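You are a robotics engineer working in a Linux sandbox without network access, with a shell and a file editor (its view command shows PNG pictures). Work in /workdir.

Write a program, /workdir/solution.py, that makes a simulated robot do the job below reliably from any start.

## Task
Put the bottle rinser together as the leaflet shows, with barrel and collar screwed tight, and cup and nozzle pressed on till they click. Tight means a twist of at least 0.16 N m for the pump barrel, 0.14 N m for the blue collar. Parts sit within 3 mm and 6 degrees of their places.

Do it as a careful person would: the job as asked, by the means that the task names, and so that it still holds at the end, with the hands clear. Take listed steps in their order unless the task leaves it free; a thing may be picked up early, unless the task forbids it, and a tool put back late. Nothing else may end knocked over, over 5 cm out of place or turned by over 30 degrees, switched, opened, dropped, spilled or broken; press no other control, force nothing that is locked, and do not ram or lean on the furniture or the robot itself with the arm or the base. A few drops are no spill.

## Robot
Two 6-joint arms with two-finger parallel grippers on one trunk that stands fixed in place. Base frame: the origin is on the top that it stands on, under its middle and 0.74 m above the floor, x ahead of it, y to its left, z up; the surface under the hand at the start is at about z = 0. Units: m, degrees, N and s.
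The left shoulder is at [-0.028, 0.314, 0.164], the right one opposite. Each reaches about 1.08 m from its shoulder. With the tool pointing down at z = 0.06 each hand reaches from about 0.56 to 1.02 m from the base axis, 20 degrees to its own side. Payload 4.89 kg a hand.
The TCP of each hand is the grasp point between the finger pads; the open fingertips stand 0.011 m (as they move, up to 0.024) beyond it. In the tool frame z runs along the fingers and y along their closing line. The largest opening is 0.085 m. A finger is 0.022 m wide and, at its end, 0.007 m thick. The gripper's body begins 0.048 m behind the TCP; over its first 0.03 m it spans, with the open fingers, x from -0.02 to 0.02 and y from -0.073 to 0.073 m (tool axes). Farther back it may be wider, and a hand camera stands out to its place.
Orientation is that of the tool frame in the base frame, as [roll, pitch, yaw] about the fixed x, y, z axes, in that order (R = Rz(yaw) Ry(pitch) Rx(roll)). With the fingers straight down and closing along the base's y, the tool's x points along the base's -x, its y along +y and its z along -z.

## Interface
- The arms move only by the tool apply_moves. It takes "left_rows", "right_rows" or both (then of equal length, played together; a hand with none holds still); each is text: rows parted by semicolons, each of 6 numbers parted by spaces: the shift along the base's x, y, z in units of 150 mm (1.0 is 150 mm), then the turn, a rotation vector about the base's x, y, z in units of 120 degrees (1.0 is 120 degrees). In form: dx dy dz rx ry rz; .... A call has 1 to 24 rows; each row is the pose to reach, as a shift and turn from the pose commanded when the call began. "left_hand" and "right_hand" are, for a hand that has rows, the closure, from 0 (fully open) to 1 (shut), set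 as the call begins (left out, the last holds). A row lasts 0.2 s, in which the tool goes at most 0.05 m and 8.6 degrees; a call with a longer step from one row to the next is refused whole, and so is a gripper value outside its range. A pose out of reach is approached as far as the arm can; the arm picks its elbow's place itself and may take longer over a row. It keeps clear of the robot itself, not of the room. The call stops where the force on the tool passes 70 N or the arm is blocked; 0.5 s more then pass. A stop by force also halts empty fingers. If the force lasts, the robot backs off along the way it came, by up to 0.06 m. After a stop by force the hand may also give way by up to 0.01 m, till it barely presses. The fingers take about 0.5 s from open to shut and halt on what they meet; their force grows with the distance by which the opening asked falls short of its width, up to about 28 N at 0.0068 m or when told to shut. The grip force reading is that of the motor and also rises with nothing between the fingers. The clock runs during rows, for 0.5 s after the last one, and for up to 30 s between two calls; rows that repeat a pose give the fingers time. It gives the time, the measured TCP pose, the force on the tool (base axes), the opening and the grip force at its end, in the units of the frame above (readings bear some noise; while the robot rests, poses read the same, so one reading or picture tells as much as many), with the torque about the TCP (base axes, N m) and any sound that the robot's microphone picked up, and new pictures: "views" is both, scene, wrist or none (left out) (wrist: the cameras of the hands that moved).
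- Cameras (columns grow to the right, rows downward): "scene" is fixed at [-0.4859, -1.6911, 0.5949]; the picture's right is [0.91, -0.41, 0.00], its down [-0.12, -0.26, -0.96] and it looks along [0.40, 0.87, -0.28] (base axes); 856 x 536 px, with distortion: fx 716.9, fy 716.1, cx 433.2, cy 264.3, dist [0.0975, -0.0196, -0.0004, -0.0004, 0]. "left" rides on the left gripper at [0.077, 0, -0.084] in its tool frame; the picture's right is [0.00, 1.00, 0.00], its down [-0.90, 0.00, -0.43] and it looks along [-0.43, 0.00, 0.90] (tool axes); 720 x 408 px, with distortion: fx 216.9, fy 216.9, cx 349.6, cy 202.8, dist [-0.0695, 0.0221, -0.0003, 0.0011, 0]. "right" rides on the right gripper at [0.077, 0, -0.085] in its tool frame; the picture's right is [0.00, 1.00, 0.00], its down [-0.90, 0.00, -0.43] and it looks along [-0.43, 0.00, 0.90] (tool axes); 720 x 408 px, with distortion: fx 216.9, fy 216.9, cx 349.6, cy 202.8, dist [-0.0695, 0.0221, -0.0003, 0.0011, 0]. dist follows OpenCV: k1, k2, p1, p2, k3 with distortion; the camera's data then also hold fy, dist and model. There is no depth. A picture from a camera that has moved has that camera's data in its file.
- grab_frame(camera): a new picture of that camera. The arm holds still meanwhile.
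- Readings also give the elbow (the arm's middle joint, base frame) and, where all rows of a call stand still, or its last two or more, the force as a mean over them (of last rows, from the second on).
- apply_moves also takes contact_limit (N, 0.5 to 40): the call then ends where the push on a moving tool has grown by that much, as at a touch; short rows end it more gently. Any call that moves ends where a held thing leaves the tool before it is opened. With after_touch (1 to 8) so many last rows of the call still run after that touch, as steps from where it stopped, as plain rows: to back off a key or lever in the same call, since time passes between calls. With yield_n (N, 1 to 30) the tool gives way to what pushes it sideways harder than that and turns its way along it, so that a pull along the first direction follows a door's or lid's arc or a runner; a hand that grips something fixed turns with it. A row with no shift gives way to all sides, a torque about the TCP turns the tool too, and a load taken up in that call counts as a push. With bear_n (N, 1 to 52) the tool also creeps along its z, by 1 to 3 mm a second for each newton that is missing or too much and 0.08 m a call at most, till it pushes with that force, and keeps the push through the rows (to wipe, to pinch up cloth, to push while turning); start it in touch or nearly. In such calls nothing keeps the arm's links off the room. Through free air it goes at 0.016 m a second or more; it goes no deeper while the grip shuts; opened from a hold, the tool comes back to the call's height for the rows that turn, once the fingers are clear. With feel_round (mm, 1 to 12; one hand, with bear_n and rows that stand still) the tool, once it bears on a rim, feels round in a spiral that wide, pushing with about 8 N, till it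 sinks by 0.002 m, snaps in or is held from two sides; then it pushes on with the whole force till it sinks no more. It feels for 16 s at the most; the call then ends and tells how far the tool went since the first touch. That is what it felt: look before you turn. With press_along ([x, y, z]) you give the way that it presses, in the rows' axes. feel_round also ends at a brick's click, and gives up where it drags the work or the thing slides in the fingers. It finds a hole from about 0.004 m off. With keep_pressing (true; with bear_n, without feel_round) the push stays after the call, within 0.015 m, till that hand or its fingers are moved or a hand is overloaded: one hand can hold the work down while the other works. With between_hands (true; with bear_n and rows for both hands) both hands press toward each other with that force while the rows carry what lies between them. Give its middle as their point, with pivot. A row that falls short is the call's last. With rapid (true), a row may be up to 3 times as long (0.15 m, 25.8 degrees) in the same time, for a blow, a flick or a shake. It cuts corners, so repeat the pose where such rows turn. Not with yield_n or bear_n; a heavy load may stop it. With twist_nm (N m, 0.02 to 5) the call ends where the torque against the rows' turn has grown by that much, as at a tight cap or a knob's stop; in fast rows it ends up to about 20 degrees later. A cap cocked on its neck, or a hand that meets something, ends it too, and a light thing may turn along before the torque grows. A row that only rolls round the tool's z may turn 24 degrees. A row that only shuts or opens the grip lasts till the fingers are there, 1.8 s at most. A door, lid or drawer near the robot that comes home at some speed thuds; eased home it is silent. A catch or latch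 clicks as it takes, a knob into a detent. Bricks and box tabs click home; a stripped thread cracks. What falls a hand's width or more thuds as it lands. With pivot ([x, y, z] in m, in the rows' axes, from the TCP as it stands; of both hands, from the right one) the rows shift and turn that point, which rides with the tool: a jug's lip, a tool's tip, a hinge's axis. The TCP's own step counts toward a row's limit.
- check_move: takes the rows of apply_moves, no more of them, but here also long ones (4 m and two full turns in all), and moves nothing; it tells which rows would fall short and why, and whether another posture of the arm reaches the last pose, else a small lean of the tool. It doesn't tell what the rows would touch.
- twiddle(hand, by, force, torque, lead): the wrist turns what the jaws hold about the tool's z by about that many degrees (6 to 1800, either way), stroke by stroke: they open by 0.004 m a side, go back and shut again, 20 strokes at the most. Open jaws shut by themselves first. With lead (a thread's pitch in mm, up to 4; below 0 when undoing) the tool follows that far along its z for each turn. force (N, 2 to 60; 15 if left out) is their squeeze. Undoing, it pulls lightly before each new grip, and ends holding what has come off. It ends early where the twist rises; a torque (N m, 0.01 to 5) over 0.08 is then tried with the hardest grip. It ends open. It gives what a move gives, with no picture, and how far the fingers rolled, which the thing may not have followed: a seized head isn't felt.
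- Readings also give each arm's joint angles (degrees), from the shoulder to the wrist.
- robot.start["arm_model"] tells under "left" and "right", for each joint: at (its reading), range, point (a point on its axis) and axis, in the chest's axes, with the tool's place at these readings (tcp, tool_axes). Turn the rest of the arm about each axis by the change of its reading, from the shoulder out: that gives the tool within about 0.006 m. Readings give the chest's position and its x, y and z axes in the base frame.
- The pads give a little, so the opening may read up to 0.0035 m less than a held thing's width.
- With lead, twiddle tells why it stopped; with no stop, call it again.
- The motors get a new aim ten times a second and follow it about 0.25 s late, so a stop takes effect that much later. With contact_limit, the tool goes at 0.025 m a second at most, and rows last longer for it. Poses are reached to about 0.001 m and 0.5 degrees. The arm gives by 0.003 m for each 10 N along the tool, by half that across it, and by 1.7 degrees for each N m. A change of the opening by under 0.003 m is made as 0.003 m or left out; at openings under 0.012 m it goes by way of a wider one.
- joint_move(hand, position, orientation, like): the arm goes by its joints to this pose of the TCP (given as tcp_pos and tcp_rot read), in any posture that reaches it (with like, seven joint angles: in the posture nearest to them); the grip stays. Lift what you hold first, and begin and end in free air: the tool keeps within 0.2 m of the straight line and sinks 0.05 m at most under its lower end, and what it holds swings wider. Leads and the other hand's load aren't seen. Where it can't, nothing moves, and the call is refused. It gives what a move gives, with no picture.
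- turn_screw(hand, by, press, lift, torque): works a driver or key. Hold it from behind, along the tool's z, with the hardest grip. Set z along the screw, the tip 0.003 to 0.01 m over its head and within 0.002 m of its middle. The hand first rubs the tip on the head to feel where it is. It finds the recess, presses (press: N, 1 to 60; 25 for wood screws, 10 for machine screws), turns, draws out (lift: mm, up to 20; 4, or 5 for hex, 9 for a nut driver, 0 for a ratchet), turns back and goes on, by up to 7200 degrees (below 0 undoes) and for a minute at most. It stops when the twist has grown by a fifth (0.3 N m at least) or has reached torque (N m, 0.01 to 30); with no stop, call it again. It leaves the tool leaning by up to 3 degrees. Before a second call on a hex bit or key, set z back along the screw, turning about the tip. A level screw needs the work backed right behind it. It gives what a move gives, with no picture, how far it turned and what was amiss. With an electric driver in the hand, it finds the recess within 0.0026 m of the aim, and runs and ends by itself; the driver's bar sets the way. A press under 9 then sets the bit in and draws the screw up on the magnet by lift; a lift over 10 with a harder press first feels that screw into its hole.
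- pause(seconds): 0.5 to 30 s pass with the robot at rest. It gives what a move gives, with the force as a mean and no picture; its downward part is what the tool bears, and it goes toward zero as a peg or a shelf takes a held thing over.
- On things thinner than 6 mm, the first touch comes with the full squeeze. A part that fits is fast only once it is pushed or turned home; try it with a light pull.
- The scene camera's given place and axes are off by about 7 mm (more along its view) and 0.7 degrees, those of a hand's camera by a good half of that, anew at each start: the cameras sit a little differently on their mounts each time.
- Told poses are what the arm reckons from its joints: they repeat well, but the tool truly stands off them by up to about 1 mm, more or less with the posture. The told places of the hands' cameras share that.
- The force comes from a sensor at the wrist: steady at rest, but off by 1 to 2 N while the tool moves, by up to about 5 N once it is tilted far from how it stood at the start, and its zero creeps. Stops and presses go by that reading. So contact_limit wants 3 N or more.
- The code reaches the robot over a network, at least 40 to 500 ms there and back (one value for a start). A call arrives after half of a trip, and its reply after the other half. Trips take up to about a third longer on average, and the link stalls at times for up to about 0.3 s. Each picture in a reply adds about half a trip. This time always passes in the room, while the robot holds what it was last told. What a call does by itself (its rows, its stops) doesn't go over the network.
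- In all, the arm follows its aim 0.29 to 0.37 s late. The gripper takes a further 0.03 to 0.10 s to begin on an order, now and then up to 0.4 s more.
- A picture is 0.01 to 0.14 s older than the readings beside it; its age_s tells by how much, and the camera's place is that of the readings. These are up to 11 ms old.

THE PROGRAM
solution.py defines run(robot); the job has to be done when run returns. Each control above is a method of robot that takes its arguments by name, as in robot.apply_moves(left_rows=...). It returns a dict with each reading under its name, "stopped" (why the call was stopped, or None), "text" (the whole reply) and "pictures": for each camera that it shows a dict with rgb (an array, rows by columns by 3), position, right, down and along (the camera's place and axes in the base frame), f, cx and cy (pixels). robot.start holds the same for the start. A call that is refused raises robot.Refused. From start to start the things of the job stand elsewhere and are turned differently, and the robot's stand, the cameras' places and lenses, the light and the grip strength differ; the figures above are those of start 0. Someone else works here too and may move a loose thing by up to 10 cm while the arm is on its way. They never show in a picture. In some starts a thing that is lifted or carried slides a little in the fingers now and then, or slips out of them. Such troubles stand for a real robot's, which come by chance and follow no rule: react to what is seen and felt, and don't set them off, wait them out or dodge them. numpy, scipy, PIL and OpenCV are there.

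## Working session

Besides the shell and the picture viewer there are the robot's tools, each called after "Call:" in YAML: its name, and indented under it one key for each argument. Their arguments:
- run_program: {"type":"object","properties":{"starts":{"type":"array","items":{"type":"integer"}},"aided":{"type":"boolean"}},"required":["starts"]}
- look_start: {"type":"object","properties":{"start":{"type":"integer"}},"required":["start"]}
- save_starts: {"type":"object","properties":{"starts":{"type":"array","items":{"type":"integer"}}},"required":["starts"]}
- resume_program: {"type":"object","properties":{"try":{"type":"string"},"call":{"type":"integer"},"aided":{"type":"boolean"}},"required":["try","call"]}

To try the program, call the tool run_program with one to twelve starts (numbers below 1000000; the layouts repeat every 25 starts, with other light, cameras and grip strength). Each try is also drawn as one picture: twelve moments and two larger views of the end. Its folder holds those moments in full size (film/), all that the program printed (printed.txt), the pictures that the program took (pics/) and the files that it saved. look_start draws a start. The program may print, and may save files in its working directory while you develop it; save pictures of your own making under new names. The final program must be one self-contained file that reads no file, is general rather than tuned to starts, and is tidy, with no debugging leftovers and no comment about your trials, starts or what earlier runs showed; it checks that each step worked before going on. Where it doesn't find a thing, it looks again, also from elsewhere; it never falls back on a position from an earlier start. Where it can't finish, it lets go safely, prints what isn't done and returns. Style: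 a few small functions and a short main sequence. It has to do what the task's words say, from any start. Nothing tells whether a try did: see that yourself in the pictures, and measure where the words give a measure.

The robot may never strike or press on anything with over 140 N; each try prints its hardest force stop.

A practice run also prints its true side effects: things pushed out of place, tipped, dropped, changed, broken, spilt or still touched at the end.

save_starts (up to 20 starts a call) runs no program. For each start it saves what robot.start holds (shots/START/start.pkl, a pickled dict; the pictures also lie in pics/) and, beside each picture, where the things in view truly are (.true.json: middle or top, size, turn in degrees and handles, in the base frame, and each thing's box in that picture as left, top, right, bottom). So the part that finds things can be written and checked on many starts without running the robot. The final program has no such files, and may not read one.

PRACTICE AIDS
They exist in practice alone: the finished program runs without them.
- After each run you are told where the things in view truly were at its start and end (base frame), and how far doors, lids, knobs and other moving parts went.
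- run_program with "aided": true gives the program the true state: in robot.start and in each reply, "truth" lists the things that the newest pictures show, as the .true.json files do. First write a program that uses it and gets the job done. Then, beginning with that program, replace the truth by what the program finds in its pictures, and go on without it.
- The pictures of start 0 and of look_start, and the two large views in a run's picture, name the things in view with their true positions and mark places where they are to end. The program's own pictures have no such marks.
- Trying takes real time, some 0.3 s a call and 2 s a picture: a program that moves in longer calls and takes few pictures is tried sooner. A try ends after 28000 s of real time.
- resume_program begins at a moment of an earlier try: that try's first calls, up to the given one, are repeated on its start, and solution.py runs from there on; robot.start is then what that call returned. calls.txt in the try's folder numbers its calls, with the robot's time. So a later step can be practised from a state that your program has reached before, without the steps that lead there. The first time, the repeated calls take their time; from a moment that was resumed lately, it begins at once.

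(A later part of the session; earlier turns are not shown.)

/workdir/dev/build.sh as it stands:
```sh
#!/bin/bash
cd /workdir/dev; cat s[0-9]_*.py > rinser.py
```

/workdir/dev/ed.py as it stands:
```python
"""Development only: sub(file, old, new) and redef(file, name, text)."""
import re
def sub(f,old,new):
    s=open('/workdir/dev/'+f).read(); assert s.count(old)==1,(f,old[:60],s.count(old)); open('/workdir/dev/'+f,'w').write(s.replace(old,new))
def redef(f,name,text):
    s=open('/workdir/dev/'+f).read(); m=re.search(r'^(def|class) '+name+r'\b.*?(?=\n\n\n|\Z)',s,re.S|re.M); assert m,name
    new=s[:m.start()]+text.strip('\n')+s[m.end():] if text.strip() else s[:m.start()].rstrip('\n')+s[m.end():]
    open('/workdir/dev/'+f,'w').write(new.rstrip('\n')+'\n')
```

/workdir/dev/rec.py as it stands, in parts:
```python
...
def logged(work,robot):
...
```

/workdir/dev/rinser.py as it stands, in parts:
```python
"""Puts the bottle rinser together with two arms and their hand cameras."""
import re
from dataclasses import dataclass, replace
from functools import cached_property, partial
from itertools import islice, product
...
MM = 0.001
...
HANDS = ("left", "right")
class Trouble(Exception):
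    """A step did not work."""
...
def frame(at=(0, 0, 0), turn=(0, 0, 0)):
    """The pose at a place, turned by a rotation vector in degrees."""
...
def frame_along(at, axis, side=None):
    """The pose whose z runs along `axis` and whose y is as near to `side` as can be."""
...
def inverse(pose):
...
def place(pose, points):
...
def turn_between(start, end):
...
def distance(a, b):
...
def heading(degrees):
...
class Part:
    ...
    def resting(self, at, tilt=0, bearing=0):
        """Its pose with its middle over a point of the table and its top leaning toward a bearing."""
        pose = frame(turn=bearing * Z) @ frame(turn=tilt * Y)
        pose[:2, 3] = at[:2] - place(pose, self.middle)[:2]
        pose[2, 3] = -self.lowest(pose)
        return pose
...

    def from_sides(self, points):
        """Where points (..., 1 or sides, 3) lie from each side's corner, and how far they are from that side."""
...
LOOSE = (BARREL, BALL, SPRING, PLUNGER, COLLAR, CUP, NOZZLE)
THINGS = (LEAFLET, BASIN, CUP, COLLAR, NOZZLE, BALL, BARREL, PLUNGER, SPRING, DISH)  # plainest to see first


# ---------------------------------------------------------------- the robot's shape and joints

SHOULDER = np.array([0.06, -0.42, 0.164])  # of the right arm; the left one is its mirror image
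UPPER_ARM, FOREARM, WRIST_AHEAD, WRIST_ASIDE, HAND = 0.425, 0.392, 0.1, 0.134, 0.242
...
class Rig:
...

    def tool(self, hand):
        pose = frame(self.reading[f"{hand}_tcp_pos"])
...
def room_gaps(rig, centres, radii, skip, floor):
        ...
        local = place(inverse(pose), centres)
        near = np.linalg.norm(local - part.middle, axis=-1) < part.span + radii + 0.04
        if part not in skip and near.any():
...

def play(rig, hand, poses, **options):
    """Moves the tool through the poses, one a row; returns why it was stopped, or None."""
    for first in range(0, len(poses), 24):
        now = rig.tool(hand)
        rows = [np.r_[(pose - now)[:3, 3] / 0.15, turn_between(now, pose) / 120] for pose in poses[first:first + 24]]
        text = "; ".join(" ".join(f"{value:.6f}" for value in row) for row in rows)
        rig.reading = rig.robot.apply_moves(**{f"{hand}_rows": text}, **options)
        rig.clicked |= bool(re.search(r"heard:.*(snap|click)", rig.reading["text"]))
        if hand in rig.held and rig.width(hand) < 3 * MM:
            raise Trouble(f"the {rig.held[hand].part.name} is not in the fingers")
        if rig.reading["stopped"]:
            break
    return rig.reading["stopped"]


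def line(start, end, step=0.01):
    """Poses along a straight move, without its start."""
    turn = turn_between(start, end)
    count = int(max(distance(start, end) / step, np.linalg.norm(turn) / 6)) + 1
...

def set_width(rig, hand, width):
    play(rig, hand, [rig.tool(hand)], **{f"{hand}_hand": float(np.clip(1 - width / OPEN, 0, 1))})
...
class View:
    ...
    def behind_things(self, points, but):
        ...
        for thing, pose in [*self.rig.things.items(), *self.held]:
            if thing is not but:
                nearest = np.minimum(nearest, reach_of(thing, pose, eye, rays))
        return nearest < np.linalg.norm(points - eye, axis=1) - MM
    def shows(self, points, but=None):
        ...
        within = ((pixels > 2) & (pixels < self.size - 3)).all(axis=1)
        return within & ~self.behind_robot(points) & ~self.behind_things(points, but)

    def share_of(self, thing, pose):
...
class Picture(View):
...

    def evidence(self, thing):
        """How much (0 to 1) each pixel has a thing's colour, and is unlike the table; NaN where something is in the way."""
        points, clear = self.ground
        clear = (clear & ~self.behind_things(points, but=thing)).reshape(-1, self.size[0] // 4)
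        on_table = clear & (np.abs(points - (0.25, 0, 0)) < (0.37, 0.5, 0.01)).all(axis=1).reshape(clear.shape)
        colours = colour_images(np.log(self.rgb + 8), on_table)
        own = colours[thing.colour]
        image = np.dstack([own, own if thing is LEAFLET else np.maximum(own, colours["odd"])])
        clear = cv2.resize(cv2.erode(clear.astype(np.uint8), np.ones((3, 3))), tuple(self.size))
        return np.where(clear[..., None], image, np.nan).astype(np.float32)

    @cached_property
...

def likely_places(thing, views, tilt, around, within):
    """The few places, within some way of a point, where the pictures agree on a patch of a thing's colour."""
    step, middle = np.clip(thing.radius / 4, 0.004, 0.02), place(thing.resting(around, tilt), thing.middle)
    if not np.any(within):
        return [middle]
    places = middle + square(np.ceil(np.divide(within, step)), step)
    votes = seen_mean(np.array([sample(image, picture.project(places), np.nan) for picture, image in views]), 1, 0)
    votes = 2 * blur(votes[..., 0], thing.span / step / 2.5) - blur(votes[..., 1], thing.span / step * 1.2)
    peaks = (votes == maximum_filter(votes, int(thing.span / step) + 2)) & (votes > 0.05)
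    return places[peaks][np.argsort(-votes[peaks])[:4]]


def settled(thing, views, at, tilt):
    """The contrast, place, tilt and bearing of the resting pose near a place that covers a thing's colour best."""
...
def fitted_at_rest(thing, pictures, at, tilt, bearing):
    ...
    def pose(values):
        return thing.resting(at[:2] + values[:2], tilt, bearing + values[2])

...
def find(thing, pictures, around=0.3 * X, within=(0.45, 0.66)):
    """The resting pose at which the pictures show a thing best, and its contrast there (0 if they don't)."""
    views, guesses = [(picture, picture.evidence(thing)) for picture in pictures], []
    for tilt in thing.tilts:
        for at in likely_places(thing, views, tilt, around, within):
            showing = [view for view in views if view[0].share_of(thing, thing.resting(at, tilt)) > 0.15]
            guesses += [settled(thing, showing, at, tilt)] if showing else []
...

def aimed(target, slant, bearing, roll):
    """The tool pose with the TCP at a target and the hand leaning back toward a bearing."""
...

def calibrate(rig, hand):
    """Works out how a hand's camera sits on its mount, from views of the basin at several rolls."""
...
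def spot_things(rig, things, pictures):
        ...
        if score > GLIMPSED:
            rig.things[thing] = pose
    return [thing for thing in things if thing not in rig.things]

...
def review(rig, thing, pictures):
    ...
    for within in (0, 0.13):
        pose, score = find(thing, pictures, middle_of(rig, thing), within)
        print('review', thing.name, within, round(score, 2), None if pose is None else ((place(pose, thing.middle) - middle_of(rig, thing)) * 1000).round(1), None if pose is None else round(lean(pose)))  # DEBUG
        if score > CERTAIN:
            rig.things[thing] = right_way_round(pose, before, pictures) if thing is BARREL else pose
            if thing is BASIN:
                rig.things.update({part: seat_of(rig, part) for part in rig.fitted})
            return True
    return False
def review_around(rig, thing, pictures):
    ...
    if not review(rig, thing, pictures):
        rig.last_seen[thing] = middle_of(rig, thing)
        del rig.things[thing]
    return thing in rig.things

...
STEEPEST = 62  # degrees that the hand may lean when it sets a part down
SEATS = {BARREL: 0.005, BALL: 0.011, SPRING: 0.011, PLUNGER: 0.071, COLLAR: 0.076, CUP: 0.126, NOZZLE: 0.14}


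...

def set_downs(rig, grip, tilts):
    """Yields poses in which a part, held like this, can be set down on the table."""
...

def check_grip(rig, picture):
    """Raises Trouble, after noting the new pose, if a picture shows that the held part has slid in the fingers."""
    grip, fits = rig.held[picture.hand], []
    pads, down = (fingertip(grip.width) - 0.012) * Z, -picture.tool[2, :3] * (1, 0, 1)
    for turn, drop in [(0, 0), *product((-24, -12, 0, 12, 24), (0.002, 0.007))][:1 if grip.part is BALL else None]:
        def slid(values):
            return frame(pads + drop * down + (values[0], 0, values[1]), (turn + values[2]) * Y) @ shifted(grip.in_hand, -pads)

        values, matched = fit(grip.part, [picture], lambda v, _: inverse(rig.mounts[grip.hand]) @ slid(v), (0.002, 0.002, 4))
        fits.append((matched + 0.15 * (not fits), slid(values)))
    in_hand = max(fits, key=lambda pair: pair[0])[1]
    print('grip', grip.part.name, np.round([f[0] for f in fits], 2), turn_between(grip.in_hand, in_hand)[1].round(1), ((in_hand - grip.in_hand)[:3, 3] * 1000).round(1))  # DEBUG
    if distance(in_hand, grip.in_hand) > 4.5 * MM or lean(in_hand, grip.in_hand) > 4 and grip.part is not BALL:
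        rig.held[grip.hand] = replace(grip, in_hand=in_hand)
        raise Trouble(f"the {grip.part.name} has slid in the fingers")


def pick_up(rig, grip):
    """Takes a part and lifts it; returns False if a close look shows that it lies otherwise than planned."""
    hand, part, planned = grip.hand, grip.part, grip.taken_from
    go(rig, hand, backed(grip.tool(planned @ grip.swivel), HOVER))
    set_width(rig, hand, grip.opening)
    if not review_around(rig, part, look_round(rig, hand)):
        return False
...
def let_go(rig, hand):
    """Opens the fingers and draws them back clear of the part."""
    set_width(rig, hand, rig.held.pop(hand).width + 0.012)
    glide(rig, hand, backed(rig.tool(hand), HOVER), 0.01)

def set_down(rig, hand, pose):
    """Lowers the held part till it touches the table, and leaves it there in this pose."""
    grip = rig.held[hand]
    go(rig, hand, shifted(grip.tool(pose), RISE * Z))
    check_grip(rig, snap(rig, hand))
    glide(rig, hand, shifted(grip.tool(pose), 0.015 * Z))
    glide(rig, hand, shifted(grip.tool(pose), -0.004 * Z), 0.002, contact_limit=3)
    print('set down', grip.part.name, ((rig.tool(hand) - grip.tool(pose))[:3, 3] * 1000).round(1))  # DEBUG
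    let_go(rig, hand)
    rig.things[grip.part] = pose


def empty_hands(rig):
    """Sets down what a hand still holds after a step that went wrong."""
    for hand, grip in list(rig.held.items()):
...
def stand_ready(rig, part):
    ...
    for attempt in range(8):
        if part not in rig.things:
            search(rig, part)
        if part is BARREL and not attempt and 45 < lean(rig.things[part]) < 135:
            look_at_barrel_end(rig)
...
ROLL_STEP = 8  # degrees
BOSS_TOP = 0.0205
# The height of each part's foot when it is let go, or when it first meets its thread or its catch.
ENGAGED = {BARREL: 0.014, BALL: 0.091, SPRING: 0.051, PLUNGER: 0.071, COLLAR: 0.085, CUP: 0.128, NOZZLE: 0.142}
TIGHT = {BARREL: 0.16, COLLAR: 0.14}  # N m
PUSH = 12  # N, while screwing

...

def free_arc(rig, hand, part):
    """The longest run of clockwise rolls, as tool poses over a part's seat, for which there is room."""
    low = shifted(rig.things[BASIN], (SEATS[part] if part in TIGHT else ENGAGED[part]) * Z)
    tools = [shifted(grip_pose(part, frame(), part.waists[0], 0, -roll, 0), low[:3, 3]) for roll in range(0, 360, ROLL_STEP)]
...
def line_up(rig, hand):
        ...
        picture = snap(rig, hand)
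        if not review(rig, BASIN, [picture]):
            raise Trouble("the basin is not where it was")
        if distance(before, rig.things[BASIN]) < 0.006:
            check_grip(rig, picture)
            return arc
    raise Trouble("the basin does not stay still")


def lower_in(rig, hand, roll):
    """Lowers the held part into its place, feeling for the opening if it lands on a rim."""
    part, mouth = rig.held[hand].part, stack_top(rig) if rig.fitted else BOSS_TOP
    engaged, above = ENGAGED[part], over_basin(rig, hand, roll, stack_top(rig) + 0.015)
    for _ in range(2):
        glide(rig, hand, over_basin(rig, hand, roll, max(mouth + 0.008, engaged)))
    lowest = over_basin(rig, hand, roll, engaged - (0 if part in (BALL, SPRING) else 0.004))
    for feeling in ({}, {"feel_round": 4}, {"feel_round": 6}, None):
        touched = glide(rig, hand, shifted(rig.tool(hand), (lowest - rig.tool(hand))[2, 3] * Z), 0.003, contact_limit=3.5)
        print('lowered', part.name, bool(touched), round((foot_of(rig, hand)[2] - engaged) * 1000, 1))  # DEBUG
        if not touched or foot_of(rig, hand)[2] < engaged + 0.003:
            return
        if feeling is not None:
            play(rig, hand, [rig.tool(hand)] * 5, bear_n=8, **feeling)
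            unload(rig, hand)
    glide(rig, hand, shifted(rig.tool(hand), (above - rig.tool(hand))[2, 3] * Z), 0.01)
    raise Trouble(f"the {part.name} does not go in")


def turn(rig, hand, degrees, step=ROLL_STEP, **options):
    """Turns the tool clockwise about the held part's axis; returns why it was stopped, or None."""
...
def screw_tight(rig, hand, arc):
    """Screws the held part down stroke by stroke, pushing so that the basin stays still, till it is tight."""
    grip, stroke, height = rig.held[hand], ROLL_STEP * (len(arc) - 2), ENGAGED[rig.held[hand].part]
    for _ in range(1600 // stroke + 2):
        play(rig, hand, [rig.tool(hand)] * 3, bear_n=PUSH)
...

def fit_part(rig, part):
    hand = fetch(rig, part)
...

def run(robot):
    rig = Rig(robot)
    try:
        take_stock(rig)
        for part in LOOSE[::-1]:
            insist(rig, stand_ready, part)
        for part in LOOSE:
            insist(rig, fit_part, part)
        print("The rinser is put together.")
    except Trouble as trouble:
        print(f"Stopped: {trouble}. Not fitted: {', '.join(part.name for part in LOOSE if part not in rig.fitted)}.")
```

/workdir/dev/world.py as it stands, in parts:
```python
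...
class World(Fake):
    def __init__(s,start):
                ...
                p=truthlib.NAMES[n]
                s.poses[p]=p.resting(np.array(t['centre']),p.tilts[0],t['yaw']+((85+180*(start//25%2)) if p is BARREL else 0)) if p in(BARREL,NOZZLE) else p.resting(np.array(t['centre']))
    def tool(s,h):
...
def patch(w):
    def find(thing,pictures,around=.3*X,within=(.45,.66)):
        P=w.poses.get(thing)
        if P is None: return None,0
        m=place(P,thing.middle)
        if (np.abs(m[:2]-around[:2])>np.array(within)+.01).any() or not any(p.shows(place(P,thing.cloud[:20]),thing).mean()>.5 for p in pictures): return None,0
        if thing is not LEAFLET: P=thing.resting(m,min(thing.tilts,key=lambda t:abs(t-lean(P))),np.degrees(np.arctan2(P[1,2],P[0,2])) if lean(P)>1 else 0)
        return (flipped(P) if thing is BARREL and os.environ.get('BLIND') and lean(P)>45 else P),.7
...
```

View /tmp/seat.png

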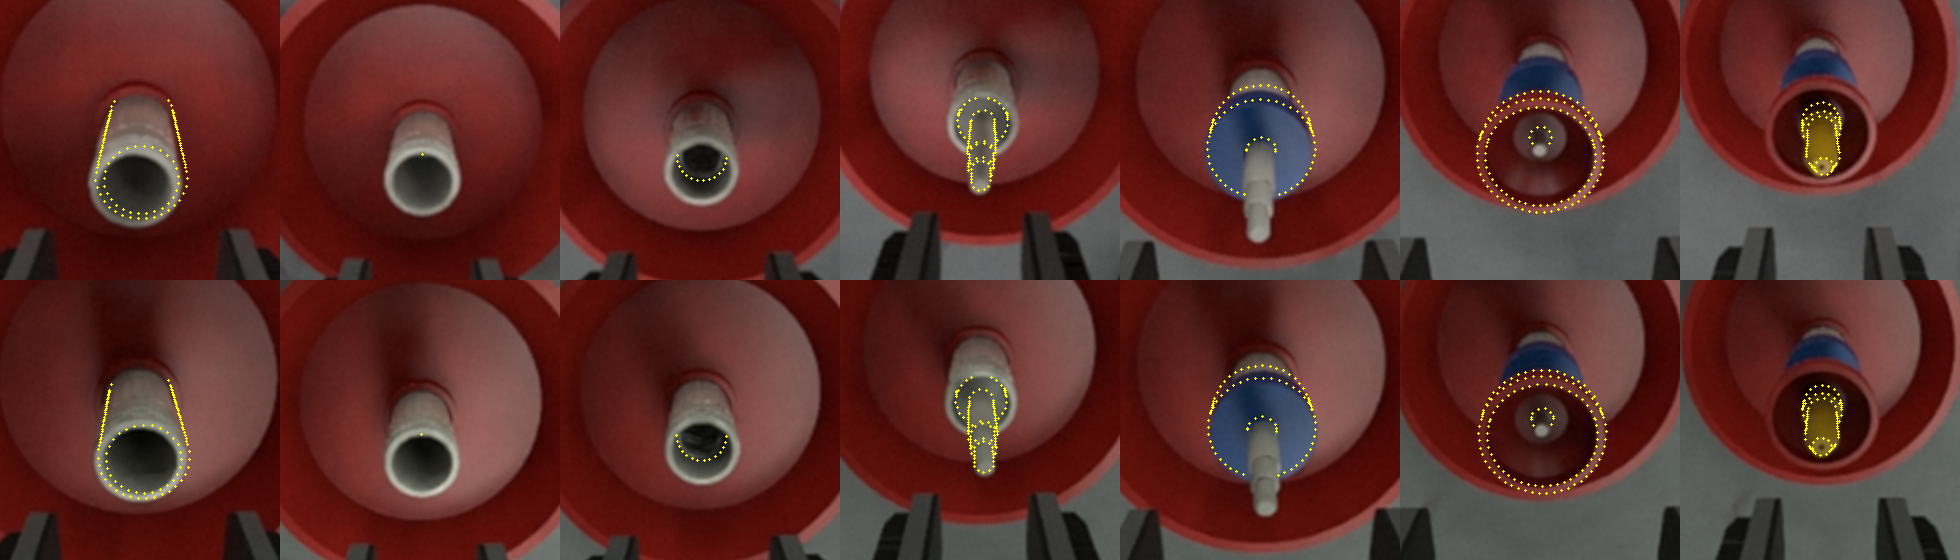

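```bash
cd /workdir/dev && grep -c "left the tool" ../runs/01[45]_*/log.txt | grep -v ':0'; cat fake.py | head -60
mkdir -p bak7 && cp s[0-9]_*.py bak7/
```

```text
../runs/014_start64/log.txt:4
../runs/015_start59/log.txt:1
"""Development only: a kinematic stand-in for the robot."""
import pickle, numpy as np, rinser as M, layouts
from scipy.spatial.transform import Rotation as Rot
class Fake:
    class Refused(Exception): pass
    def __init__(s,start):
        s.start=pickle.load(open(f'/workdir/shots/{start%25}/start.pkl','rb')); s.state={k:v for k,v in s.start.items() if k not in('pictures',)}
        s.things={k:v for k,v in layouts.layout(start%25).items()}; s.rows=0; s.calls=0
    def apply_moves(s,**kw):
        s.calls+=1; d=dict(s.state,stopped=None,text='')
        for h in M.HANDS:
            if h+'_rows' not in kw: continue
            rows=np.array([[float(v) for v in r.split()] for r in kw[h+'_rows'].split(';')]); assert len(rows)<=24
            p0=np.array(d[h+'_tcp_pos']); R0=Rot.from_euler('xyz',d[h+'_tcp_rot'],degrees=True); p,R=p0,R0; q=np.delete(d[h+'_joint angles'],2)
            for r in rows:
                p1=p0+r[:3]*.15; R1=Rot.from_rotvec(r[3:]*120,degrees=True)*R0; w=(R.inv()*R1).as_rotvec(degrees=True)
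                roll=np.linalg.norm(w[:2])<.5 and np.linalg.norm(p1-p)<.002
                if np.linalg.norm(p1-p)>.05 or np.linalg.norm(w)>(24 if roll else 8.6): raise s.Refused(f'step {np.linalg.norm(p1-p)} {np.linalg.norm(w)}')
                p,R=p1,R1; T=M.frame(p); T[:3,:3]=R.as_matrix(); q1=M.joints_for(h,T)[0]
                if np.isnan(q1).any(): print('fake: row out of reach'); q1=q
                if np.abs(q1-q).max()>26: print('fake: joint jump',np.round(q1-q))
                q=q1
            d[h+'_tcp_pos']=p.tolist(); d[h+'_tcp_rot']=R.as_euler('xyz',degrees=True).tolist(); d[h+'_joint angles']=np.insert(q,2,0).tolist()
            if h+'_hand' in kw: d[h+'_width']=.085*(1-kw[h+'_hand'])
        d['t']=round(d['t']+.2*len(rows)+.7,1); s.state=d; return d
    def grab_frame(s,camera): return dict(stopped=None,text='',pictures={},truth=list(s.things.values()))
```

```bash
cd /workdir/dev && export OMP_NUM_THREADS=1 && cat > /tmp/e1.py <<'EOF'
import sys; sys.path.insert(0,'/workdir/dev')
from ed import *
# things
sub('s2_things.py','''        """Its pose with its middle over a point of the table and its top leaning toward a bearing."""''','''        """Its pose on a level surface, with its middle over a point of that and its top leaning toward a bearing."""''')
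sub('s2_things.py','pose[2, 3] = -self.lowest(pose)','pose[2, 3] = at[2] - self.lowest(pose)')
sub('s2_things.py','''    def from_sides(''','''    def beneath(self, pose):
        """The point under its middle of the surface that it rests on."""
        return np.append(place(pose, self.middle)[:2], self.lowest(pose))

    def from_sides(''')
sub('s2_things.py','''  # plainest to see first
''','''  # plainest to see first
BASIN_FLOOR, BOSS_TOP = 0.0044, 0.0205
SEATS = {BARREL: 0.005, BALL: 0.011, SPRING: 0.011, PLUNGER: 0.071, COLLAR: 0.076, CUP: 0.126, NOZZLE: 0.14}
ENCLOSED, PRESSED = (BALL, SPRING), (CUP, NOZZLE)
TIGHT = {BARREL: 0.16, COLLAR: 0.14}  # N m
''')
sub('s7_handling.py','''SEATS = {BARREL: 0.005, BALL: 0.011, SPRING: 0.011, PLUNGER: 0.071, COLLAR: 0.076, CUP: 0.126, NOZZLE: 0.14}
''','')
redef('s7_handling.py','seat_of','')
sub('s8_job.py','BOSS_TOP = 0.0205\n','')
sub('s8_job.py','TIGHT = {BARREL: 0.16, COLLAR: 0.14}  # N m\n','')
# motion
sub('s4_motion.py','''    def tool(self, hand):''','''    def seat(self, part):
        return shifted(self.things[BASIN], SEATS[part] * Z)

    def note(self, thing, pose):
        """Notes where a thing is; what is fitted goes along with the basin."""
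        self.things[thing] = pose
        self.things.update({part: self.seat(part) for part in self.fitted})

    def release(self, hand):
        """Notes that a hand holds nothing any more, and where its part was last; returns the grip it had."""
        grip = self.held.pop(hand)
        self.last_seen[grip.part] = self.tool(hand) @ grip.in_hand
        return grip

    def tool(self, hand):''')
sub('s4_motion.py','''        near = np.linalg.norm(local - part.middle''','''        if part is BASIN:  # the fingers may go down to its floor
            local[..., 2] = np.maximum(local[..., 2], BASIN_FLOOR + 0.01)
        near = np.linalg.norm(local - part.middle''')
redef('s4_motion.py','play','''
def play(rig, hand, poses, **options):
    """Moves the tool through the poses, one a row; returns why it was stopped, or None."""
    for first in range(0, len(poses), 24):
        now = rig.tool(hand)
        rows = [np.r_[(pose - now)[:3, 3] / 0.15, turn_between(now, pose) / 120] for pose in poses[first:first + 24]]
        text = "; ".join(" ".join(f"{value:.6f}" for value in row) for row in rows)
        try:
            rig.reading = rig.robot.apply_moves(**{f"{hand}_rows": text}, **options)
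        except rig.robot.Refused as refusal:
            raise Trouble(f"a move was refused ({refusal})") from refusal
        rig.clicked |= bool(re.search(r"heard:.*(snap|click)", rig.reading["text"]))
        if hand in rig.held and (rig.width(hand) < 3 * MM or "left the tool" in rig.reading["text"]):
            raise Trouble(f"the {rig.release(hand).part.name} has slipped out of the fingers")
        if rig.reading["stopped"]:
            break
    return rig.reading["stopped"]
''')
sub('s4_motion.py','''def set_width(''','''def lift_clear(rig):
    """Lifts each hand that is down among the things, unless that takes it nearer to something."""
    for hand in HANDS:
        tool = rig.tool(hand)
        poses = line(tool, shifted(tool, 0.08 * Z))
        gaps = clearance(rig, hand, joints_for(hand, poses), rig.carried(hand), fellow=rig.body(other(hand)))
        if tool[2, 3] < 0.3 and gaps.min() > np.clip(gaps[0] - MM, -0.02, 0.005):
            play(rig, hand, poses)


def set_width(''')
# pictures
sub('s5_pictures.py','''            if thing is not but:
''','''            if thing not in but:
''')
sub('s5_pictures.py','~self.behind_things(points, but)\n','~self.behind_things(points, [but])\n')
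sub('s5_pictures.py','''    def evidence(self, thing):
        """How much (0 to 1) each pixel has a thing's colour, and is unlike the table; NaN where something is in the way."""
        points, clear = self.ground
        clear = (clear & ~self.behind_things(points, but=thing)).reshape(-1, self.size[0] // 4)
        on_table = clear & (np.abs(points - (0.25, 0, 0)) < (0.37, 0.5, 0.01)).all(axis=1).reshape(clear.shape)
        colours = colour_images(np.log(self.rgb + 8), on_table)
        own = colours[thing.colour]
        image = np.dstack([own, own if thing is LEAFLET else np.maximum(own, colours["odd"])])
        clear = cv2.resize(cv2.erode(clear.astype(np.uint8), np.ones((3, 3))), tuple(self.size))
        return np.where(clear[..., None], image, np.nan).astype(np.float32)
''','''    def evidence(self, thing, in_basin):
        """How much (0 to 1) each pixel has a thing's colour, and is unlike the ground; NaN where that is hidden."""
        (points, unmasked), shape = self.ground, self.size[::-1] // 4
        clear = unmasked & ~self.behind_things(points, [thing])
        on_table = clear & (np.abs(points - (0.25, 0, 0)) < (0.37, 0.5, 0.01)).all(axis=1)
        colours = colour_images(np.log(self.rgb + 8), on_table.reshape(shape))
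        own, odd = colours[thing.colour], colours["odd"] * (thing is not LEAFLET)
        if in_basin:
            clear = unmasked & ~clear & ~self.behind_things(points, [thing, BASIN])
            own = odd = 1 - colours["red"]
        clear = cv2.resize(cv2.erode(clear.reshape(shape).astype(np.uint8), np.ones((3, 3))), tuple(self.size))
        return np.where(clear[..., None], np.dstack([own, np.maximum(own, odd)]), np.nan).astype(np.float32)
''')
redef('s5_pictures.py','likely_places','''
def likely_places(thing, views, tilt, around, within):
    """The few places, within some way of a point, where the pictures agree on a patch of a thing's colour."""
    if not np.any(within):
        return [around]
    step = np.clip(thing.radius / 4, 0.004, 0.02)
    shifts = square(np.ceil(np.divide(within, step)), step)
    middles = place(thing.resting(around, tilt), thing.middle) + shifts
    votes = seen_mean(np.array([sample(image, picture.project(middles), np.nan) for picture, image in views]), 1, 0)
    votes = 2 * blur(votes[..., 0], thing.span / step / 2.5) - blur(votes[..., 1], thing.span / step * 1.2)
    peaks = (votes == maximum_filter(votes, int(thing.span / step) + 2)) & (votes > 0.05)
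    return around + shifts[peaks][np.argsort(-votes[peaks])[:4]]
''')
sub('s5_pictures.py','thing.resting(at[:2] + values[:2], tilt','thing.resting(at + (*values[:2], 0), tilt')
sub('s5_pictures.py','''    """The resting pose at which the pictures show a thing best, and its contrast there (0 if they don't)."""
    views, guesses = [(picture, picture.evidence(thing)) for picture in pictures], []''','''    """The resting pose at which the pictures show a thing best, and its contrast there (0 if they don't).

    It is looked for around a point of the table, or of the basin's floor.
    """
    views, guesses = [(picture, picture.evidence(thing, around[2] > MM)) for picture in pictures], []''')
# looking
redef('s6_looking.py','calibrate','''
def views_of_basin(rig, hand, back, order=1):
    """Pictures of the basin from three sides."""
    options = (viewpoints(rig, hand, middle_of(rig, BASIN), back, slant, 0.13) for slant in (0, 20, 40, 55))
    poses = next((poses for poses in options if len(poses) > 9), None)
    if poses is None:
        return []
    rolls = joints_for(hand, poses)[:, 5]
    chosen = [np.argmin(np.abs(rolls - roll)) for roll in np.percentile(rolls, (12, 50, 88))[::order]]
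    return list(look_from(rig, [(hand, pose) for pose in poses[chosen]]))


def calibrate(rig, hand):
    """Works out how a hand's camera sits on its mount, from views of the basin at several rolls."""
    def model(values, picture):
        return inverse(picture.camera @ frame(values[:3], values[3:6])) @ shifted(rig.things[BASIN], (*values[6:], 0))

    for _ in range(3):
        pictures = views_of_basin(rig, hand, 0.26) + views_of_basin(rig, hand, 0.14, -1)
        values, matched = fit(BASIN, pictures, model, [0.004] * 3 + [0.4] * 3 + [0.005] * 2, (9, 7, 5, 4, 3, 2, 1.5, 1.5))
        print('calib', hand, len(pictures), values.round(4), matched)  # DEBUG
        if matched > 0.5:
            rig.mounts[hand] = rig.mounts[hand] @ frame(values[:3], values[3:6])
            rig.note(BASIN, shifted(rig.things[BASIN], (*values[6:], 0)))
            return pictures
        review(rig, BASIN, pictures[-2:])
    raise Trouble(f"the {hand} camera could not be lined up on the basin")
''')
sub('s6_looking.py','''            rig.things[thing] = pose
    return [thing''','''            rig.note(thing, pose)
    return [thing''')
sub('s6_looking.py','find(thing, pictures, middle_of(rig, thing), within)','find(thing, pictures, thing.beneath(before), within)')
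sub('s6_looking.py','''            rig.things[thing] = right_way_round(pose, before, pictures) if thing is BARREL else pose
            if thing is BASIN:
                rig.things.update({part: seat_of(rig, part) for part in rig.fitted})
''','''            rig.note(thing, right_way_round(pose, before, pictures) if thing is BARREL else pose)
''')
sub('s6_looking.py','''        rig.last_seen[thing] = middle_of(rig, thing)
        del rig.things[thing]
''','''        rig.last_seen[thing] = rig.things.pop(thing)
''')
redef('s6_looking.py','search','''
def look_at(rig, thing, pose, back):
    return look_closely(rig, place(pose, thing.middle), back, (0, 25), lambda view: view.share_of(thing, pose))


def looks_for(rig, thing):
    """Yields pictures of the places where a lost thing may be, the likeliest first."""
    if thing in rig.last_seen:
        yield look_at(rig, thing, thing.resting(rig.last_seen[thing][:3, 3] * (1, 1, 0)), 0.28)
    yield views_of_basin(rig, "left" if middle_of(rig, BASIN)[1] > 0 else "right", 0.24)
    yield survey(rig, SURVEY)
    yield survey(rig, OUTSKIRTS)


def search(rig, thing):
    """Looks for a lost thing on the table and in the basin; says if it is found."""
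    pictures = []
    for more in filter(None, looks_for(rig, thing)):
        pictures += more
        for area in ((), (shifted(rig.things[BASIN], BASIN_FLOOR * Z)[:3, 3], 0.07)):
            pose, score = find(thing, pictures, *area)
            print('search', thing.name, len(area), round(score, 2), None if pose is None else (place(pose, thing.middle).round(3), round(lean(pose))))  # DEBUG
            if score > GLIMPSED:
                rig.note(thing, pose)
                closer = look_at(rig, thing, pose, 0.14)
                pictures += closer
                if closer and review_around(rig, thing, closer):
                    return True
                rig.things.pop(thing, None)
    return False


def on_stack(rig, part, pictures):
    """Whether the pictures show a part on the basin's axis, at its seat or a little above that."""
    def matched(pose):
        return fit(part, pictures, lambda v, picture: inverse(picture.camera) @ shifted(pose, v), (MM, MM, 2 * MM))[1]

    review(rig, BASIN, pictures)
    print('on stack', part.name, [round(matched(shifted(rig.seat(part), rise * MM * Z)), 2) for rise in (0, 4, 8, 12)])  # DEBUG
    return any(matched(shifted(rig.seat(part), rise * MM * Z)) > 0.5 for rise in (0, 4, 8, 12))
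''')
# handling
redef('s7_handling.py','check_grip','''
def check_grip(rig, picture):
    """Notes how far a picture shows the held part to have slid in the fingers; raises Trouble if that is much."""
    grip, fits = rig.held[picture.hand], []
    if grip.part in ENCLOSED:  # too faint to judge, and they have room to spare
        return
    pads, down = (fingertip(grip.width) - 0.012) * Z, -picture.tool[2, :3] * (1, 0, 1)
    plumb = lean(grip.in_hand, POINTING_DOWN) < 2
    turns, spread = ([0], (1e-5, 0.002, 1e-2)) if plumb else ((0, -12, 12, -24, 24, -36, 36), (0.002, 0.002, 4))
    for turn, drop in product(turns, np.arange(5) * 4 * MM):
        def slid(values):
            return frame(pads + drop * down + (values[0], 0, values[1]), (turn + values[2]) * Y) @ shifted(grip.in_hand, -pads)

        values, matched = fit(grip.part, [picture], lambda v, _: inverse(rig.mounts[grip.hand]) @ slid(v), spread)
        fits.append((matched + (0.03 if plumb else 0.15) * (not fits), slid(values)))
    matched, in_hand = max(fits, key=lambda pair: pair[0])
    print('grip', grip.part.name, plumb, round(fits[0][0], 2), round(matched, 2), turn_between(grip.in_hand, in_hand)[1].round(1), ((in_hand - grip.in_hand)[:3, 3] * 1000).round(1))  # DEBUG
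    much = distance(in_hand, grip.in_hand) > 4.5 * MM or lean(in_hand, grip.in_hand) > 4
    if matched > 0.42 and (much or plumb):
        rig.held[grip.hand] = replace(grip, in_hand=in_hand)
        if much:
            raise Trouble(f"the {grip.part.name} has slid in the fingers")
''')
redef('s7_handling.py','pick_up','''
def close_on(rig, grip, pose):
    """Goes in from the hovering pose and closes the fingers on a part at this pose."""
    hand, tool = grip.hand, grip.tool(pose)
    glide(rig, hand, backed(tool, HOVER - 0.02))
    if not glide(rig, hand, tool, 0.005, contact_limit=5):
        glide(rig, hand, tool)
        set_width(rig, hand, 0)
    if abs(rig.width(hand) - grip.width) > 4 * MM:
        set_width(rig, hand, grip.opening)
        glide(rig, hand, backed(tool, HOVER))
        raise Trouble(f"the fingers did not close on the {grip.part.name}")
    in_hand = inverse(rig.tool(hand)) @ pose
    in_hand[1, 3] = grip.in_hand[1, 3]
    rig.held[hand] = replace(grip, in_hand=in_hand)
    rig.things.pop(grip.part, None)


def pick_up(rig, grip):
    """Takes a part and lifts it; returns False if a close look shows that it lies otherwise than planned."""
    hand, part, planned = grip.hand, grip.part, grip.taken_from
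    go(rig, hand, backed(grip.tool(planned @ grip.swivel), HOVER))
    set_width(rig, hand, grip.opening)
    if not review_around(rig, part, look_round(rig, hand)):
        return False
    pose = frame_along(rig.things[part][:3, 3], rig.things[part][:3, 2], planned[:3, 1])
    course = handling_course(grip.tool(pose @ grip.swivel))
    gap = room_along(rig, hand, np.array([course]), grip.opening, skip=[part])[0]
    if distance(planned, pose) > 0.015 or lean(planned, pose) > 10 or gap < SAFE_GAP / 2:
        return False
    close_on(rig, grip, pose @ grip.swivel)
    glide(rig, hand, shifted(rig.tool(hand), RISE * Z))
    return True
''')
sub('s7_handling.py','rig.held.pop(hand).width + 0.012','rig.release(hand).width + 0.012')
redef('s7_handling.py','set_down','''
def set_down(rig, hand, pose):
    """Lowers the held part till it touches the table, leaves it there in this pose, and looks how it has settled."""
    part = rig.held[hand].part
    go(rig, hand, shifted(rig.held[hand].tool(pose), RISE * Z))
    check_grip(rig, snap(rig, hand))
    tool = rig.held[hand].tool(pose)
    glide(rig, hand, shifted(tool, 0.01 * Z), 0.005, contact_limit=4)
    glide(rig, hand, shifted(tool, -0.004 * Z), 0.002, contact_limit=3)
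    print('set down', part.name, ((rig.tool(hand) - tool)[:3, 3] * 1000).round(1))  # DEBUG
    let_go(rig, hand)
    rig.note(part, pose)
    review_around(rig, part, [snap(rig, hand)])
''')
redef('s7_handling.py','empty_hands','''
def clear_hands(rig):
    """Takes the hands away from the work, and sets down what they still hold."""
    lift_clear(rig)
    for hand, grip in list(rig.held.items()):
        target = next(set_downs(rig, grip, sorted(grip.part.tilts)), None)
        if target is None:
            raise Trouble(f"there is no place to put the {grip.part.name} down")
        set_down(rig, hand, target)
''')
sub('s7_handling.py','''        if part not in rig.things:
            search(rig, part)
''','''        if part not in rig.things and not search(rig, part):
            raise Trouble(f"the {part.name} is nowhere to be seen")
''')
# job
sub('s8_job.py','''        if not review(rig, BASIN, [picture]):
            raise Trouble("the basin is not where it was")
        if distance(before, rig.things[BASIN]) < 0.006:''','''        if not review(rig, BASIN, [picture]):
            spot_things(rig, [BASIN], survey(rig, SURVEY))
        elif distance(before, rig.things[BASIN]) < 0.006:''')
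sub('s8_job.py','raise Trouble("the basin does not stay still")','raise Trouble("the basin is not where it was seen")')
redef('s8_job.py','lower_in','''
def lower_in(rig, hand, roll):
    """Lowers the held part into its place, feeling for the opening if it lands on a rim."""
    part, mouth = rig.held[hand].part, stack_top(rig) if rig.fitted else BOSS_TOP
    engaged, above = ENGAGED[part], over_basin(rig, hand, roll, stack_top(rig) + 0.015)
    for _ in range(2):
        glide(rig, hand, over_basin(rig, hand, roll, max(mouth + 0.008, engaged)))
    lowest = over_basin(rig, hand, roll, engaged - (0 if part in ENCLOSED else 0.004))
    for feeling in ({}, {"feel_round": 4}, {"feel_round": 6}, None):
        touched = glide(rig, hand, shifted(rig.tool(hand), (lowest - rig.tool(hand))[2, 3] * Z), 0.003, contact_limit=3.5)
        print('lowered', part.name, bool(touched), round((foot_of(rig, hand)[2] - engaged) * 1000, 1))  # DEBUG
        if not touched or foot_of(rig, hand)[2] < engaged + 0.003:
            return
        if feeling is not None:
            play(rig, hand, [rig.tool(hand)] * 5, bear_n=8, **feeling)
            unload(rig, hand)
    if part not in TIGHT and not rig.clicked:  # a thread or a catch that has taken would lift the basin
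        glide(rig, hand, shifted(rig.tool(hand), (above - rig.tool(hand))[2, 3] * Z), 0.01)
        raise Trouble(f"the {part.name} does not go in")
''')
sub('s8_job.py','''    grip, stroke, height = rig.held[hand], ROLL_STEP * (len(arc) - 2), ENGAGED[rig.held[hand].part]
''','''    grip, stroke = rig.held[hand], ROLL_STEP * (len(arc) - 2)
    height = min(ENGAGED[grip.part], foot_of(rig, hand)[2])
''')
redef('s8_job.py','fit_part','''
def bring(rig, part):
    """Fetches a part and sets it on the stack; returns the hand that holds it and the rolls that this can take."""
    hand = fetch(rig, part)
    rig.clicked = False
    arc = line_up(rig, hand)
    lower_in(rig, hand, arc[0])
    return hand, arc


def has_landed(rig, part):
    """Whether a part that was lost or let go over the stack has come to rest in its place there."""
    if part in rig.things or part not in rig.last_seen:
        return False
    if np.linalg.norm((rig.last_seen[part] - rig.things[BASIN])[:2, 3]) > 0.05:
        return False
    if part in ENCLOSED:
        return not search(rig, part)
    return on_stack(rig, part, look_at(rig, part, shifted(rig.seat(part), 0.005 * Z), 0.13))


def take_on_stack(rig, part):
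    """Grips a part that sits on the stack; returns the hand and the rolls that it can take."""
    hand = max(HANDS, key=lambda hand: len(free_arc(rig, hand, part)))
    arc, width = free_arc(rig, hand, part), 2 * part.waists[0, 0]
    low = shifted(rig.things[BASIN], working_height(part) * Z)
    pose = shifted(rig.things[BASIN], min(ENGAGED[part], rig.last_seen[part][2, 3]) * Z)
    grip = Grip(hand, part, pose, np.eye(4), inverse(arc[0]) @ low, width, width + 0.014)
    go(rig, hand, backed(grip.tool(pose), HOVER))
    set_width(rig, hand, grip.opening)
    close_on(rig, grip, pose)
    return hand, arc


def fasten(rig, hand, arc):
    """Screws or presses the held part home if it needs that, lets go, and looks whether it has stayed."""
    part = rig.held[hand].part
    try:
        if part in TIGHT:
            screw_tight(rig, hand, arc)
        elif part in PRESSED:
            press_home(rig, hand)
    finally:
        if hand in rig.held:
            let_go(rig, hand)
    pictures = [snap(rig, hand)]
    if part in ENCLOSED: print('beside', part.name, find(part, pictures, *basin_floor(rig))[1])  # DEBUG
    if part not in ENCLOSED and not on_stack(rig, part, pictures):
        raise Trouble(f"the {part.name} has not stayed in its place")


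def fit_part(rig, part):
    if not has_landed(rig, part):
        fasten(rig, *bring(rig, part))
    elif part in (*TIGHT, *PRESSED):
        fasten(rig, *take_on_stack(rig, part))
    rig.fitted.append(part)
    rig.note(part, rig.seat(part))
''')
sub('s8_job.py','''def free_arc(''','''def working_height(part):
    """How low a part's foot goes while it is in the hand."""
    return SEATS[part] if part in TIGHT else ENGAGED[part]


def free_arc(''')
sub('s8_job.py','(SEATS[part] if part in TIGHT else ENGAGED[part]) * Z)','working_height(part) * Z)')
sub('s8_job.py','''            empty_hands(rig)
''','''            if rig.setbacks:
                clear_hands(rig)
''')
redef('s8_job.py','run','''
def run(robot):
    rig = Rig(robot)
    try:
        take_stock(rig)
        for part in LOOSE[::-1]:
            insist(rig, stand_ready, part)
        for part in LOOSE:
            insist(rig, fit_part, part)
        print("The rinser is put together.")
    except Trouble as trouble:
        print(f"Stopped: {trouble}. Not fitted: {', '.join(part.name for part in LOOSE if part not in rig.fitted)}.")
    with suppress(Trouble):
        clear_hands(rig)
''')
sub('s1_geometry.py','import re\n','import re\nfrom contextlib import suppress\n')
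sub('s6_looking.py','''def aimed(''','''def basin_floor(rig):
    """The middle of the basin's floor, and how far from that a part can lie."""
    return rig.things[BASIN][:3, 3] + BASIN_FLOOR * Z, 0.07


def aimed(''')
sub('s6_looking.py','(shifted(rig.things[BASIN], BASIN_FLOOR * Z)[:3, 3], 0.07))','basin_floor(rig))')
sub('world.py',"p.resting(np.array(t['centre']),p.tilts[0]","p.resting(np.array(t['centre'])*(1,1,0),p.tilts[0]")
sub('world.py',"else p.resting(np.array(t['centre']))","else p.resting(np.array(t['centre'])*(1,1,0))")
sub('world.py',"P=thing.resting(m,min","P=thing.resting(m*(1,1,0),min")
sub('world.py',"        if P is None: return None,0\n","        if P is None or around[2]>.001: return None,0\n")
EOF
python /tmp/e1.py && ./build.sh && python -m pyflakes rinser.py 2>/dev/null; grep -n "seat_of\|empty_hands" rinser.py; python world.py q 1 2 &  python world.py q 19 23; wait
```

```text
1 sim 682.1 calls 311 pics 61 cpu 5 moves 17
19 sim 652.7 calls 293 pics 57 cpu 5 moves 16
2 sim 635.0 calls 290 pics 56 cpu 4 moves 16
23 sim 694.0 calls 304 pics 57 cpu 5 moves 16
```

```bash
cd /workdir/dev && export OMP_NUM_THREADS=1 && python - <<'EOF'
from ed import *
sub('s8_job.py','''        if not touched or foot_of''','''        if not touched and part is PLUNGER:
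            raise Trouble("the plunger meets no spring")
        if not touched or foot_of''')
EOF
./build.sh; cat > sabotage.py <<'EOF'
"""Development only: lets parts fall on purpose, to practise getting them back."""
import sys,os
sys.path.insert(0,'/workdir/dev')
import rinser as M
from rinser import *
from rec import logged
_init=M.Rig.__init__
def init(s,robot): _init(s,robot); robot.rig=s
M.Rig.__init__=init
def slot():
    for k in range(100):
        try: os.close(os.open(f'/workdir/dev/slots/{k}',os.O_CREAT|os.O_EXCL)); return k
        except FileExistsError: pass
    return 0
PLAN={}
rng=np.random.default_rng()
_line_up=M.line_up
def drop(rig,hand,poses):
    g=rig.held[hand]
    M.play(rig,hand,poses,**{f'{hand}_hand':float(1-(g.width+.007)/OPEN)})
    M.set_width(rig,hand,0)
    print('SABOTAGE: still held')
def line_up(rig,hand):
    g=rig.held[hand]; mode=PLAN.pop(g.part,None)
    if mode: print('SABOTAGE',g.part.name,mode)
    if mode=='table':
        for spot in M.free_spots(rig,g.part):
            for b in rng.permutation(np.arange(0,360,45)):
                tool=M.aimed(spot*(1,1,0)+(0,0,.09+g.part.height*.6),rng.uniform(0,25),b,0)
                j=M.joints_for(hand,tool)
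                if M.clearance(rig,hand,j,rig.carried(hand))[0]>.03:
                    M.go(rig,hand,tool); drop(rig,hand,[tool]*3)
    arc=_line_up(rig,hand)
    if mode=='basin':
        for b in rng.permutation(np.arange(0,360,30)):
            tool=shifted(rig.tool(hand),heading(b)*rng.uniform(.045,.06))
            if M.clearance(rig,hand,M.joints_for(hand,tool),rig.carried(hand))[0]>.01:
                M.glide(rig,hand,tool); break
    if mode: drop(rig,hand,[rig.tool(hand)]*3)
    return arc
M.line_up=line_up
def plan(k):
    first=[1,2,3,4,5,6,0,2,5,6,3,4][k%12]
    for i,p in enumerate(LOOSE): PLAN[p]='basin' if i==first else ('axis','table')[(i+k)%2]
def work(robot):
    k=slot(); plan(k); print('slot',k,os.getcwd(),{p.name:m for p,m in PLAN.items()})
    M.run(robot)
def run(robot): logged(work,robot)
EOF
rm -rf slots; mkdir slots; cat > /tmp/dry_sab.py <<'EOF'
import sys; sys.path.insert(0,'/workdir/dev')
import sabotage, world, rinser as M, io, contextlib, traceback
w=world.World(1); world.patch(w)
# toy drops: a released part rests below the hand
_am=world.World.apply_moves
import numpy as np
def am(s,**kw):
    before=dict(s.held); d=_am(s,**kw)
    for h,(p,ih) in before.items():
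        if h not in s.held:
            P=s.poses[p]; r=np.linalg.norm(P[:2,3]-s.poses[M.BASIN][:2,3])
            if r<.005: P[2,3]=min(P[2,3],M.ENGAGED[p]) if p not in M.ENCLOSED else .011
            elif p.lowest(P)>.01:
                s.poses[p]=p.resting(P[:3,3]*(1,1,0) if r>.1 else np.array([.3,-.3,0]),p.tilts[-1],30)
    return d
world.World.apply_moves=am
sabotage.plan(int(sys.argv[1]))
M.run(w); print(w.state['t'])
EOF
for k in 0 1; do python /tmp/dry_sab.py $k 2>&1 | grep -v "^review\|^spot\|^stroke\|^grip\|^lowered\|^calib\|^set down\|^press" | cut -c1-150 > /tmp/sab$k.txt & done; wait; cat /tmp/sab0.txt /tmp/sab1.txt | grep -v "^move\|^search"
```

```text
SABOTAGE barrel axis
Trying again: the barrel has slipped out of the fingers.
on stack barrel [1.0, 1.0, 1.0, 1.0]
on stack barrel [1.0, 1.0, 1.0, 1.0]
SABOTAGE ball basin
Trying again: the ball has slipped out of the fingers.
beside ball 0
SABOTAGE spring axis
Trying again: the spring has slipped out of the fingers.
SABOTAGE plunger table
Trying again: the plunger has slipped out of the fingers.
on stack plunger [1.0, 1.0, 1.0, 1.0]
SABOTAGE collar axis
Trying again: the collar has slipped out of the fingers.
on stack collar [1.0, 1.0, 1.0, 1.0]
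on stack collar [1.0, 1.0, 1.0, 1.0]
SABOTAGE cup table
Trying again: the cup has slipped out of the fingers.
Trying again: no hand can get at the cup.
Trying again: no hand can get at the cup.
Trying again: no hand can get at the cup.
Trying again: no hand can get at the cup.
Trying again: no hand can get at the cup.
Trying again: no hand can get at the cup.
Stopped: the cup could not be fitted. Not fitted: cup, nozzle.
938.5
SABOTAGE barrel table
Trying again: the barrel has slipped out of the fingers.
Trying again: the barrel is nowhere to be seen.
Trying again: the barrel is nowhere to be seen.
Trying again: the barrel is nowhere to be seen.
Trying again: the barrel is nowhere to be seen.
Trying again: the barrel is nowhere to be seen.
Trying again: the barrel is nowhere to be seen.
Stopped: the barrel could not be fitted. Not fitted: barrel, ball, spring, plunger, collar, cup, nozzle.
997.7
```

```bash
cd /workdir/dev && export OMP_NUM_THREADS=1 && grep -m8 "search\|SAB" /tmp/sab1.txt; cat > t_plan.py <<'EOF'
"""Development only: can a fallen part be got back?"""
import sys,time,world
from rinser import *
where=sys.argv[1]; N=int(sys.argv[2]); rng=np.random.default_rng(1)
only=sys.argv[3:] 
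for k,part in enumerate(LOOSE):
    if only and part.name not in only: continue
    for tilt in part.tilts:
        res=[]; t=time.time()
        for n in range(N):
            w=world.World(int(rng.integers(25))); rig=Rig(w); rig.things={p:P for p,P in w.poses.items() if p not in (BARREL,NOZZLE)}
            rig.fitted=list(LOOSE[:k]); rig.note(BASIN,rig.things[BASIN]); rig.things.pop(part,None)
            for _ in range(1000):
                if where=='basin': at=basin_floor(rig)[0]+heading(rng.uniform(0,360))*rng.uniform(.02,.07)
                else: at=rig.things[BASIN][:3,3]+heading(rng.uniform(0,360))*rng.uniform(.1,.3)
                P=part.resting(at,tilt,rng.uniform(0,360))
                pts=place(P,np.vstack([r*heading(np.arange(0,360,20))+z*Z for r,z in part.profile]))
                if at[0]>.1 and min(th.gap(place(inverse(Q),pts)).min() for th,Q in rig.things.items())>-.0003: break
            else: res.append('x'); continue
            hands=[h for h in HANDS if len(free_arc(rig,h,part))>7]; rig.things[part]=P
            res.append(next((str(c) for c in range(3) if plan_move(rig,part,P,hands,c)),'-'))
        print(where,part.name,tilt,''.join(res),f'{(time.time()-t)/N:.1f}s',flush=True)
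EOF
python t_plan.py table 12 > /tmp/p1.txt & python t_plan.py basin 12 > /tmp/p2.txt; wait; paste /tmp/p1.txt /tmp/p2.txt
```

```text
SABOTAGE barrel table
search barrel 0 0.7 (array([0.534, 0.079, 0.042]), 180)
search barrel 2 0 None
search barrel 0 0.7 (array([0.534, 0.079, 0.042]), 180)
search barrel 2 0 None
search barrel 0 0.7 (array([0.534, 0.079, 0.042]), 180)
search barrel 2 0 None
search barrel 0 0.7 (array([0.534, 0.079, 0.042]), 180)
table barrel 90 11112-2--212 0.3s	basin barrel 90 112222-22--2 0.5s
table barrel 0 00000000-000 0.1s	basin barrel 0 000000000000 0.1s
table barrel 180 222222222222 2.0s	basin barrel 180 222222222222 2.0s
table ball 0 001100000001 0.2s	basin ball 0 -01-0--11100 0.6s
table spring 0 00000000-000 0.1s	basin spring 0 000000000000 0.1s
table spring 90 111111111111 0.2s	basin spring 90 --22-------- 0.6s
table plunger 0 000000000000 0.1s	basin plunger 0 000000000000 0.1s
table plunger 98 21222122-111 0.5s	basin plunger 98 -------2--2- 0.6s
table collar 0 00-000000000 0.1s	basin collar 0 ------------ 1.4s
table collar 90 11111-122111 0.5s	basin collar 90 ---2--22---- 0.7s
table collar 180 222222222222 1.7s	basin collar 180 ------------ 1.3s
table cup 0 000000000000 0.1s	basin cup 0 --11---1--1- 1.3s
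table cup 67 21-121111112 0.3s	basin cup 67 ------------ 0.9s
table cup 180 ------------ 5.8s	basin cup 180 -----x------ 2.8s
table nozzle 94.2 221111111111 0.5s	basin nozzle 94.2 ------------ 0.9s
table nozzle 0 000000000000 0.1s	basin nozzle 0 111-11-11111 1.1s
```

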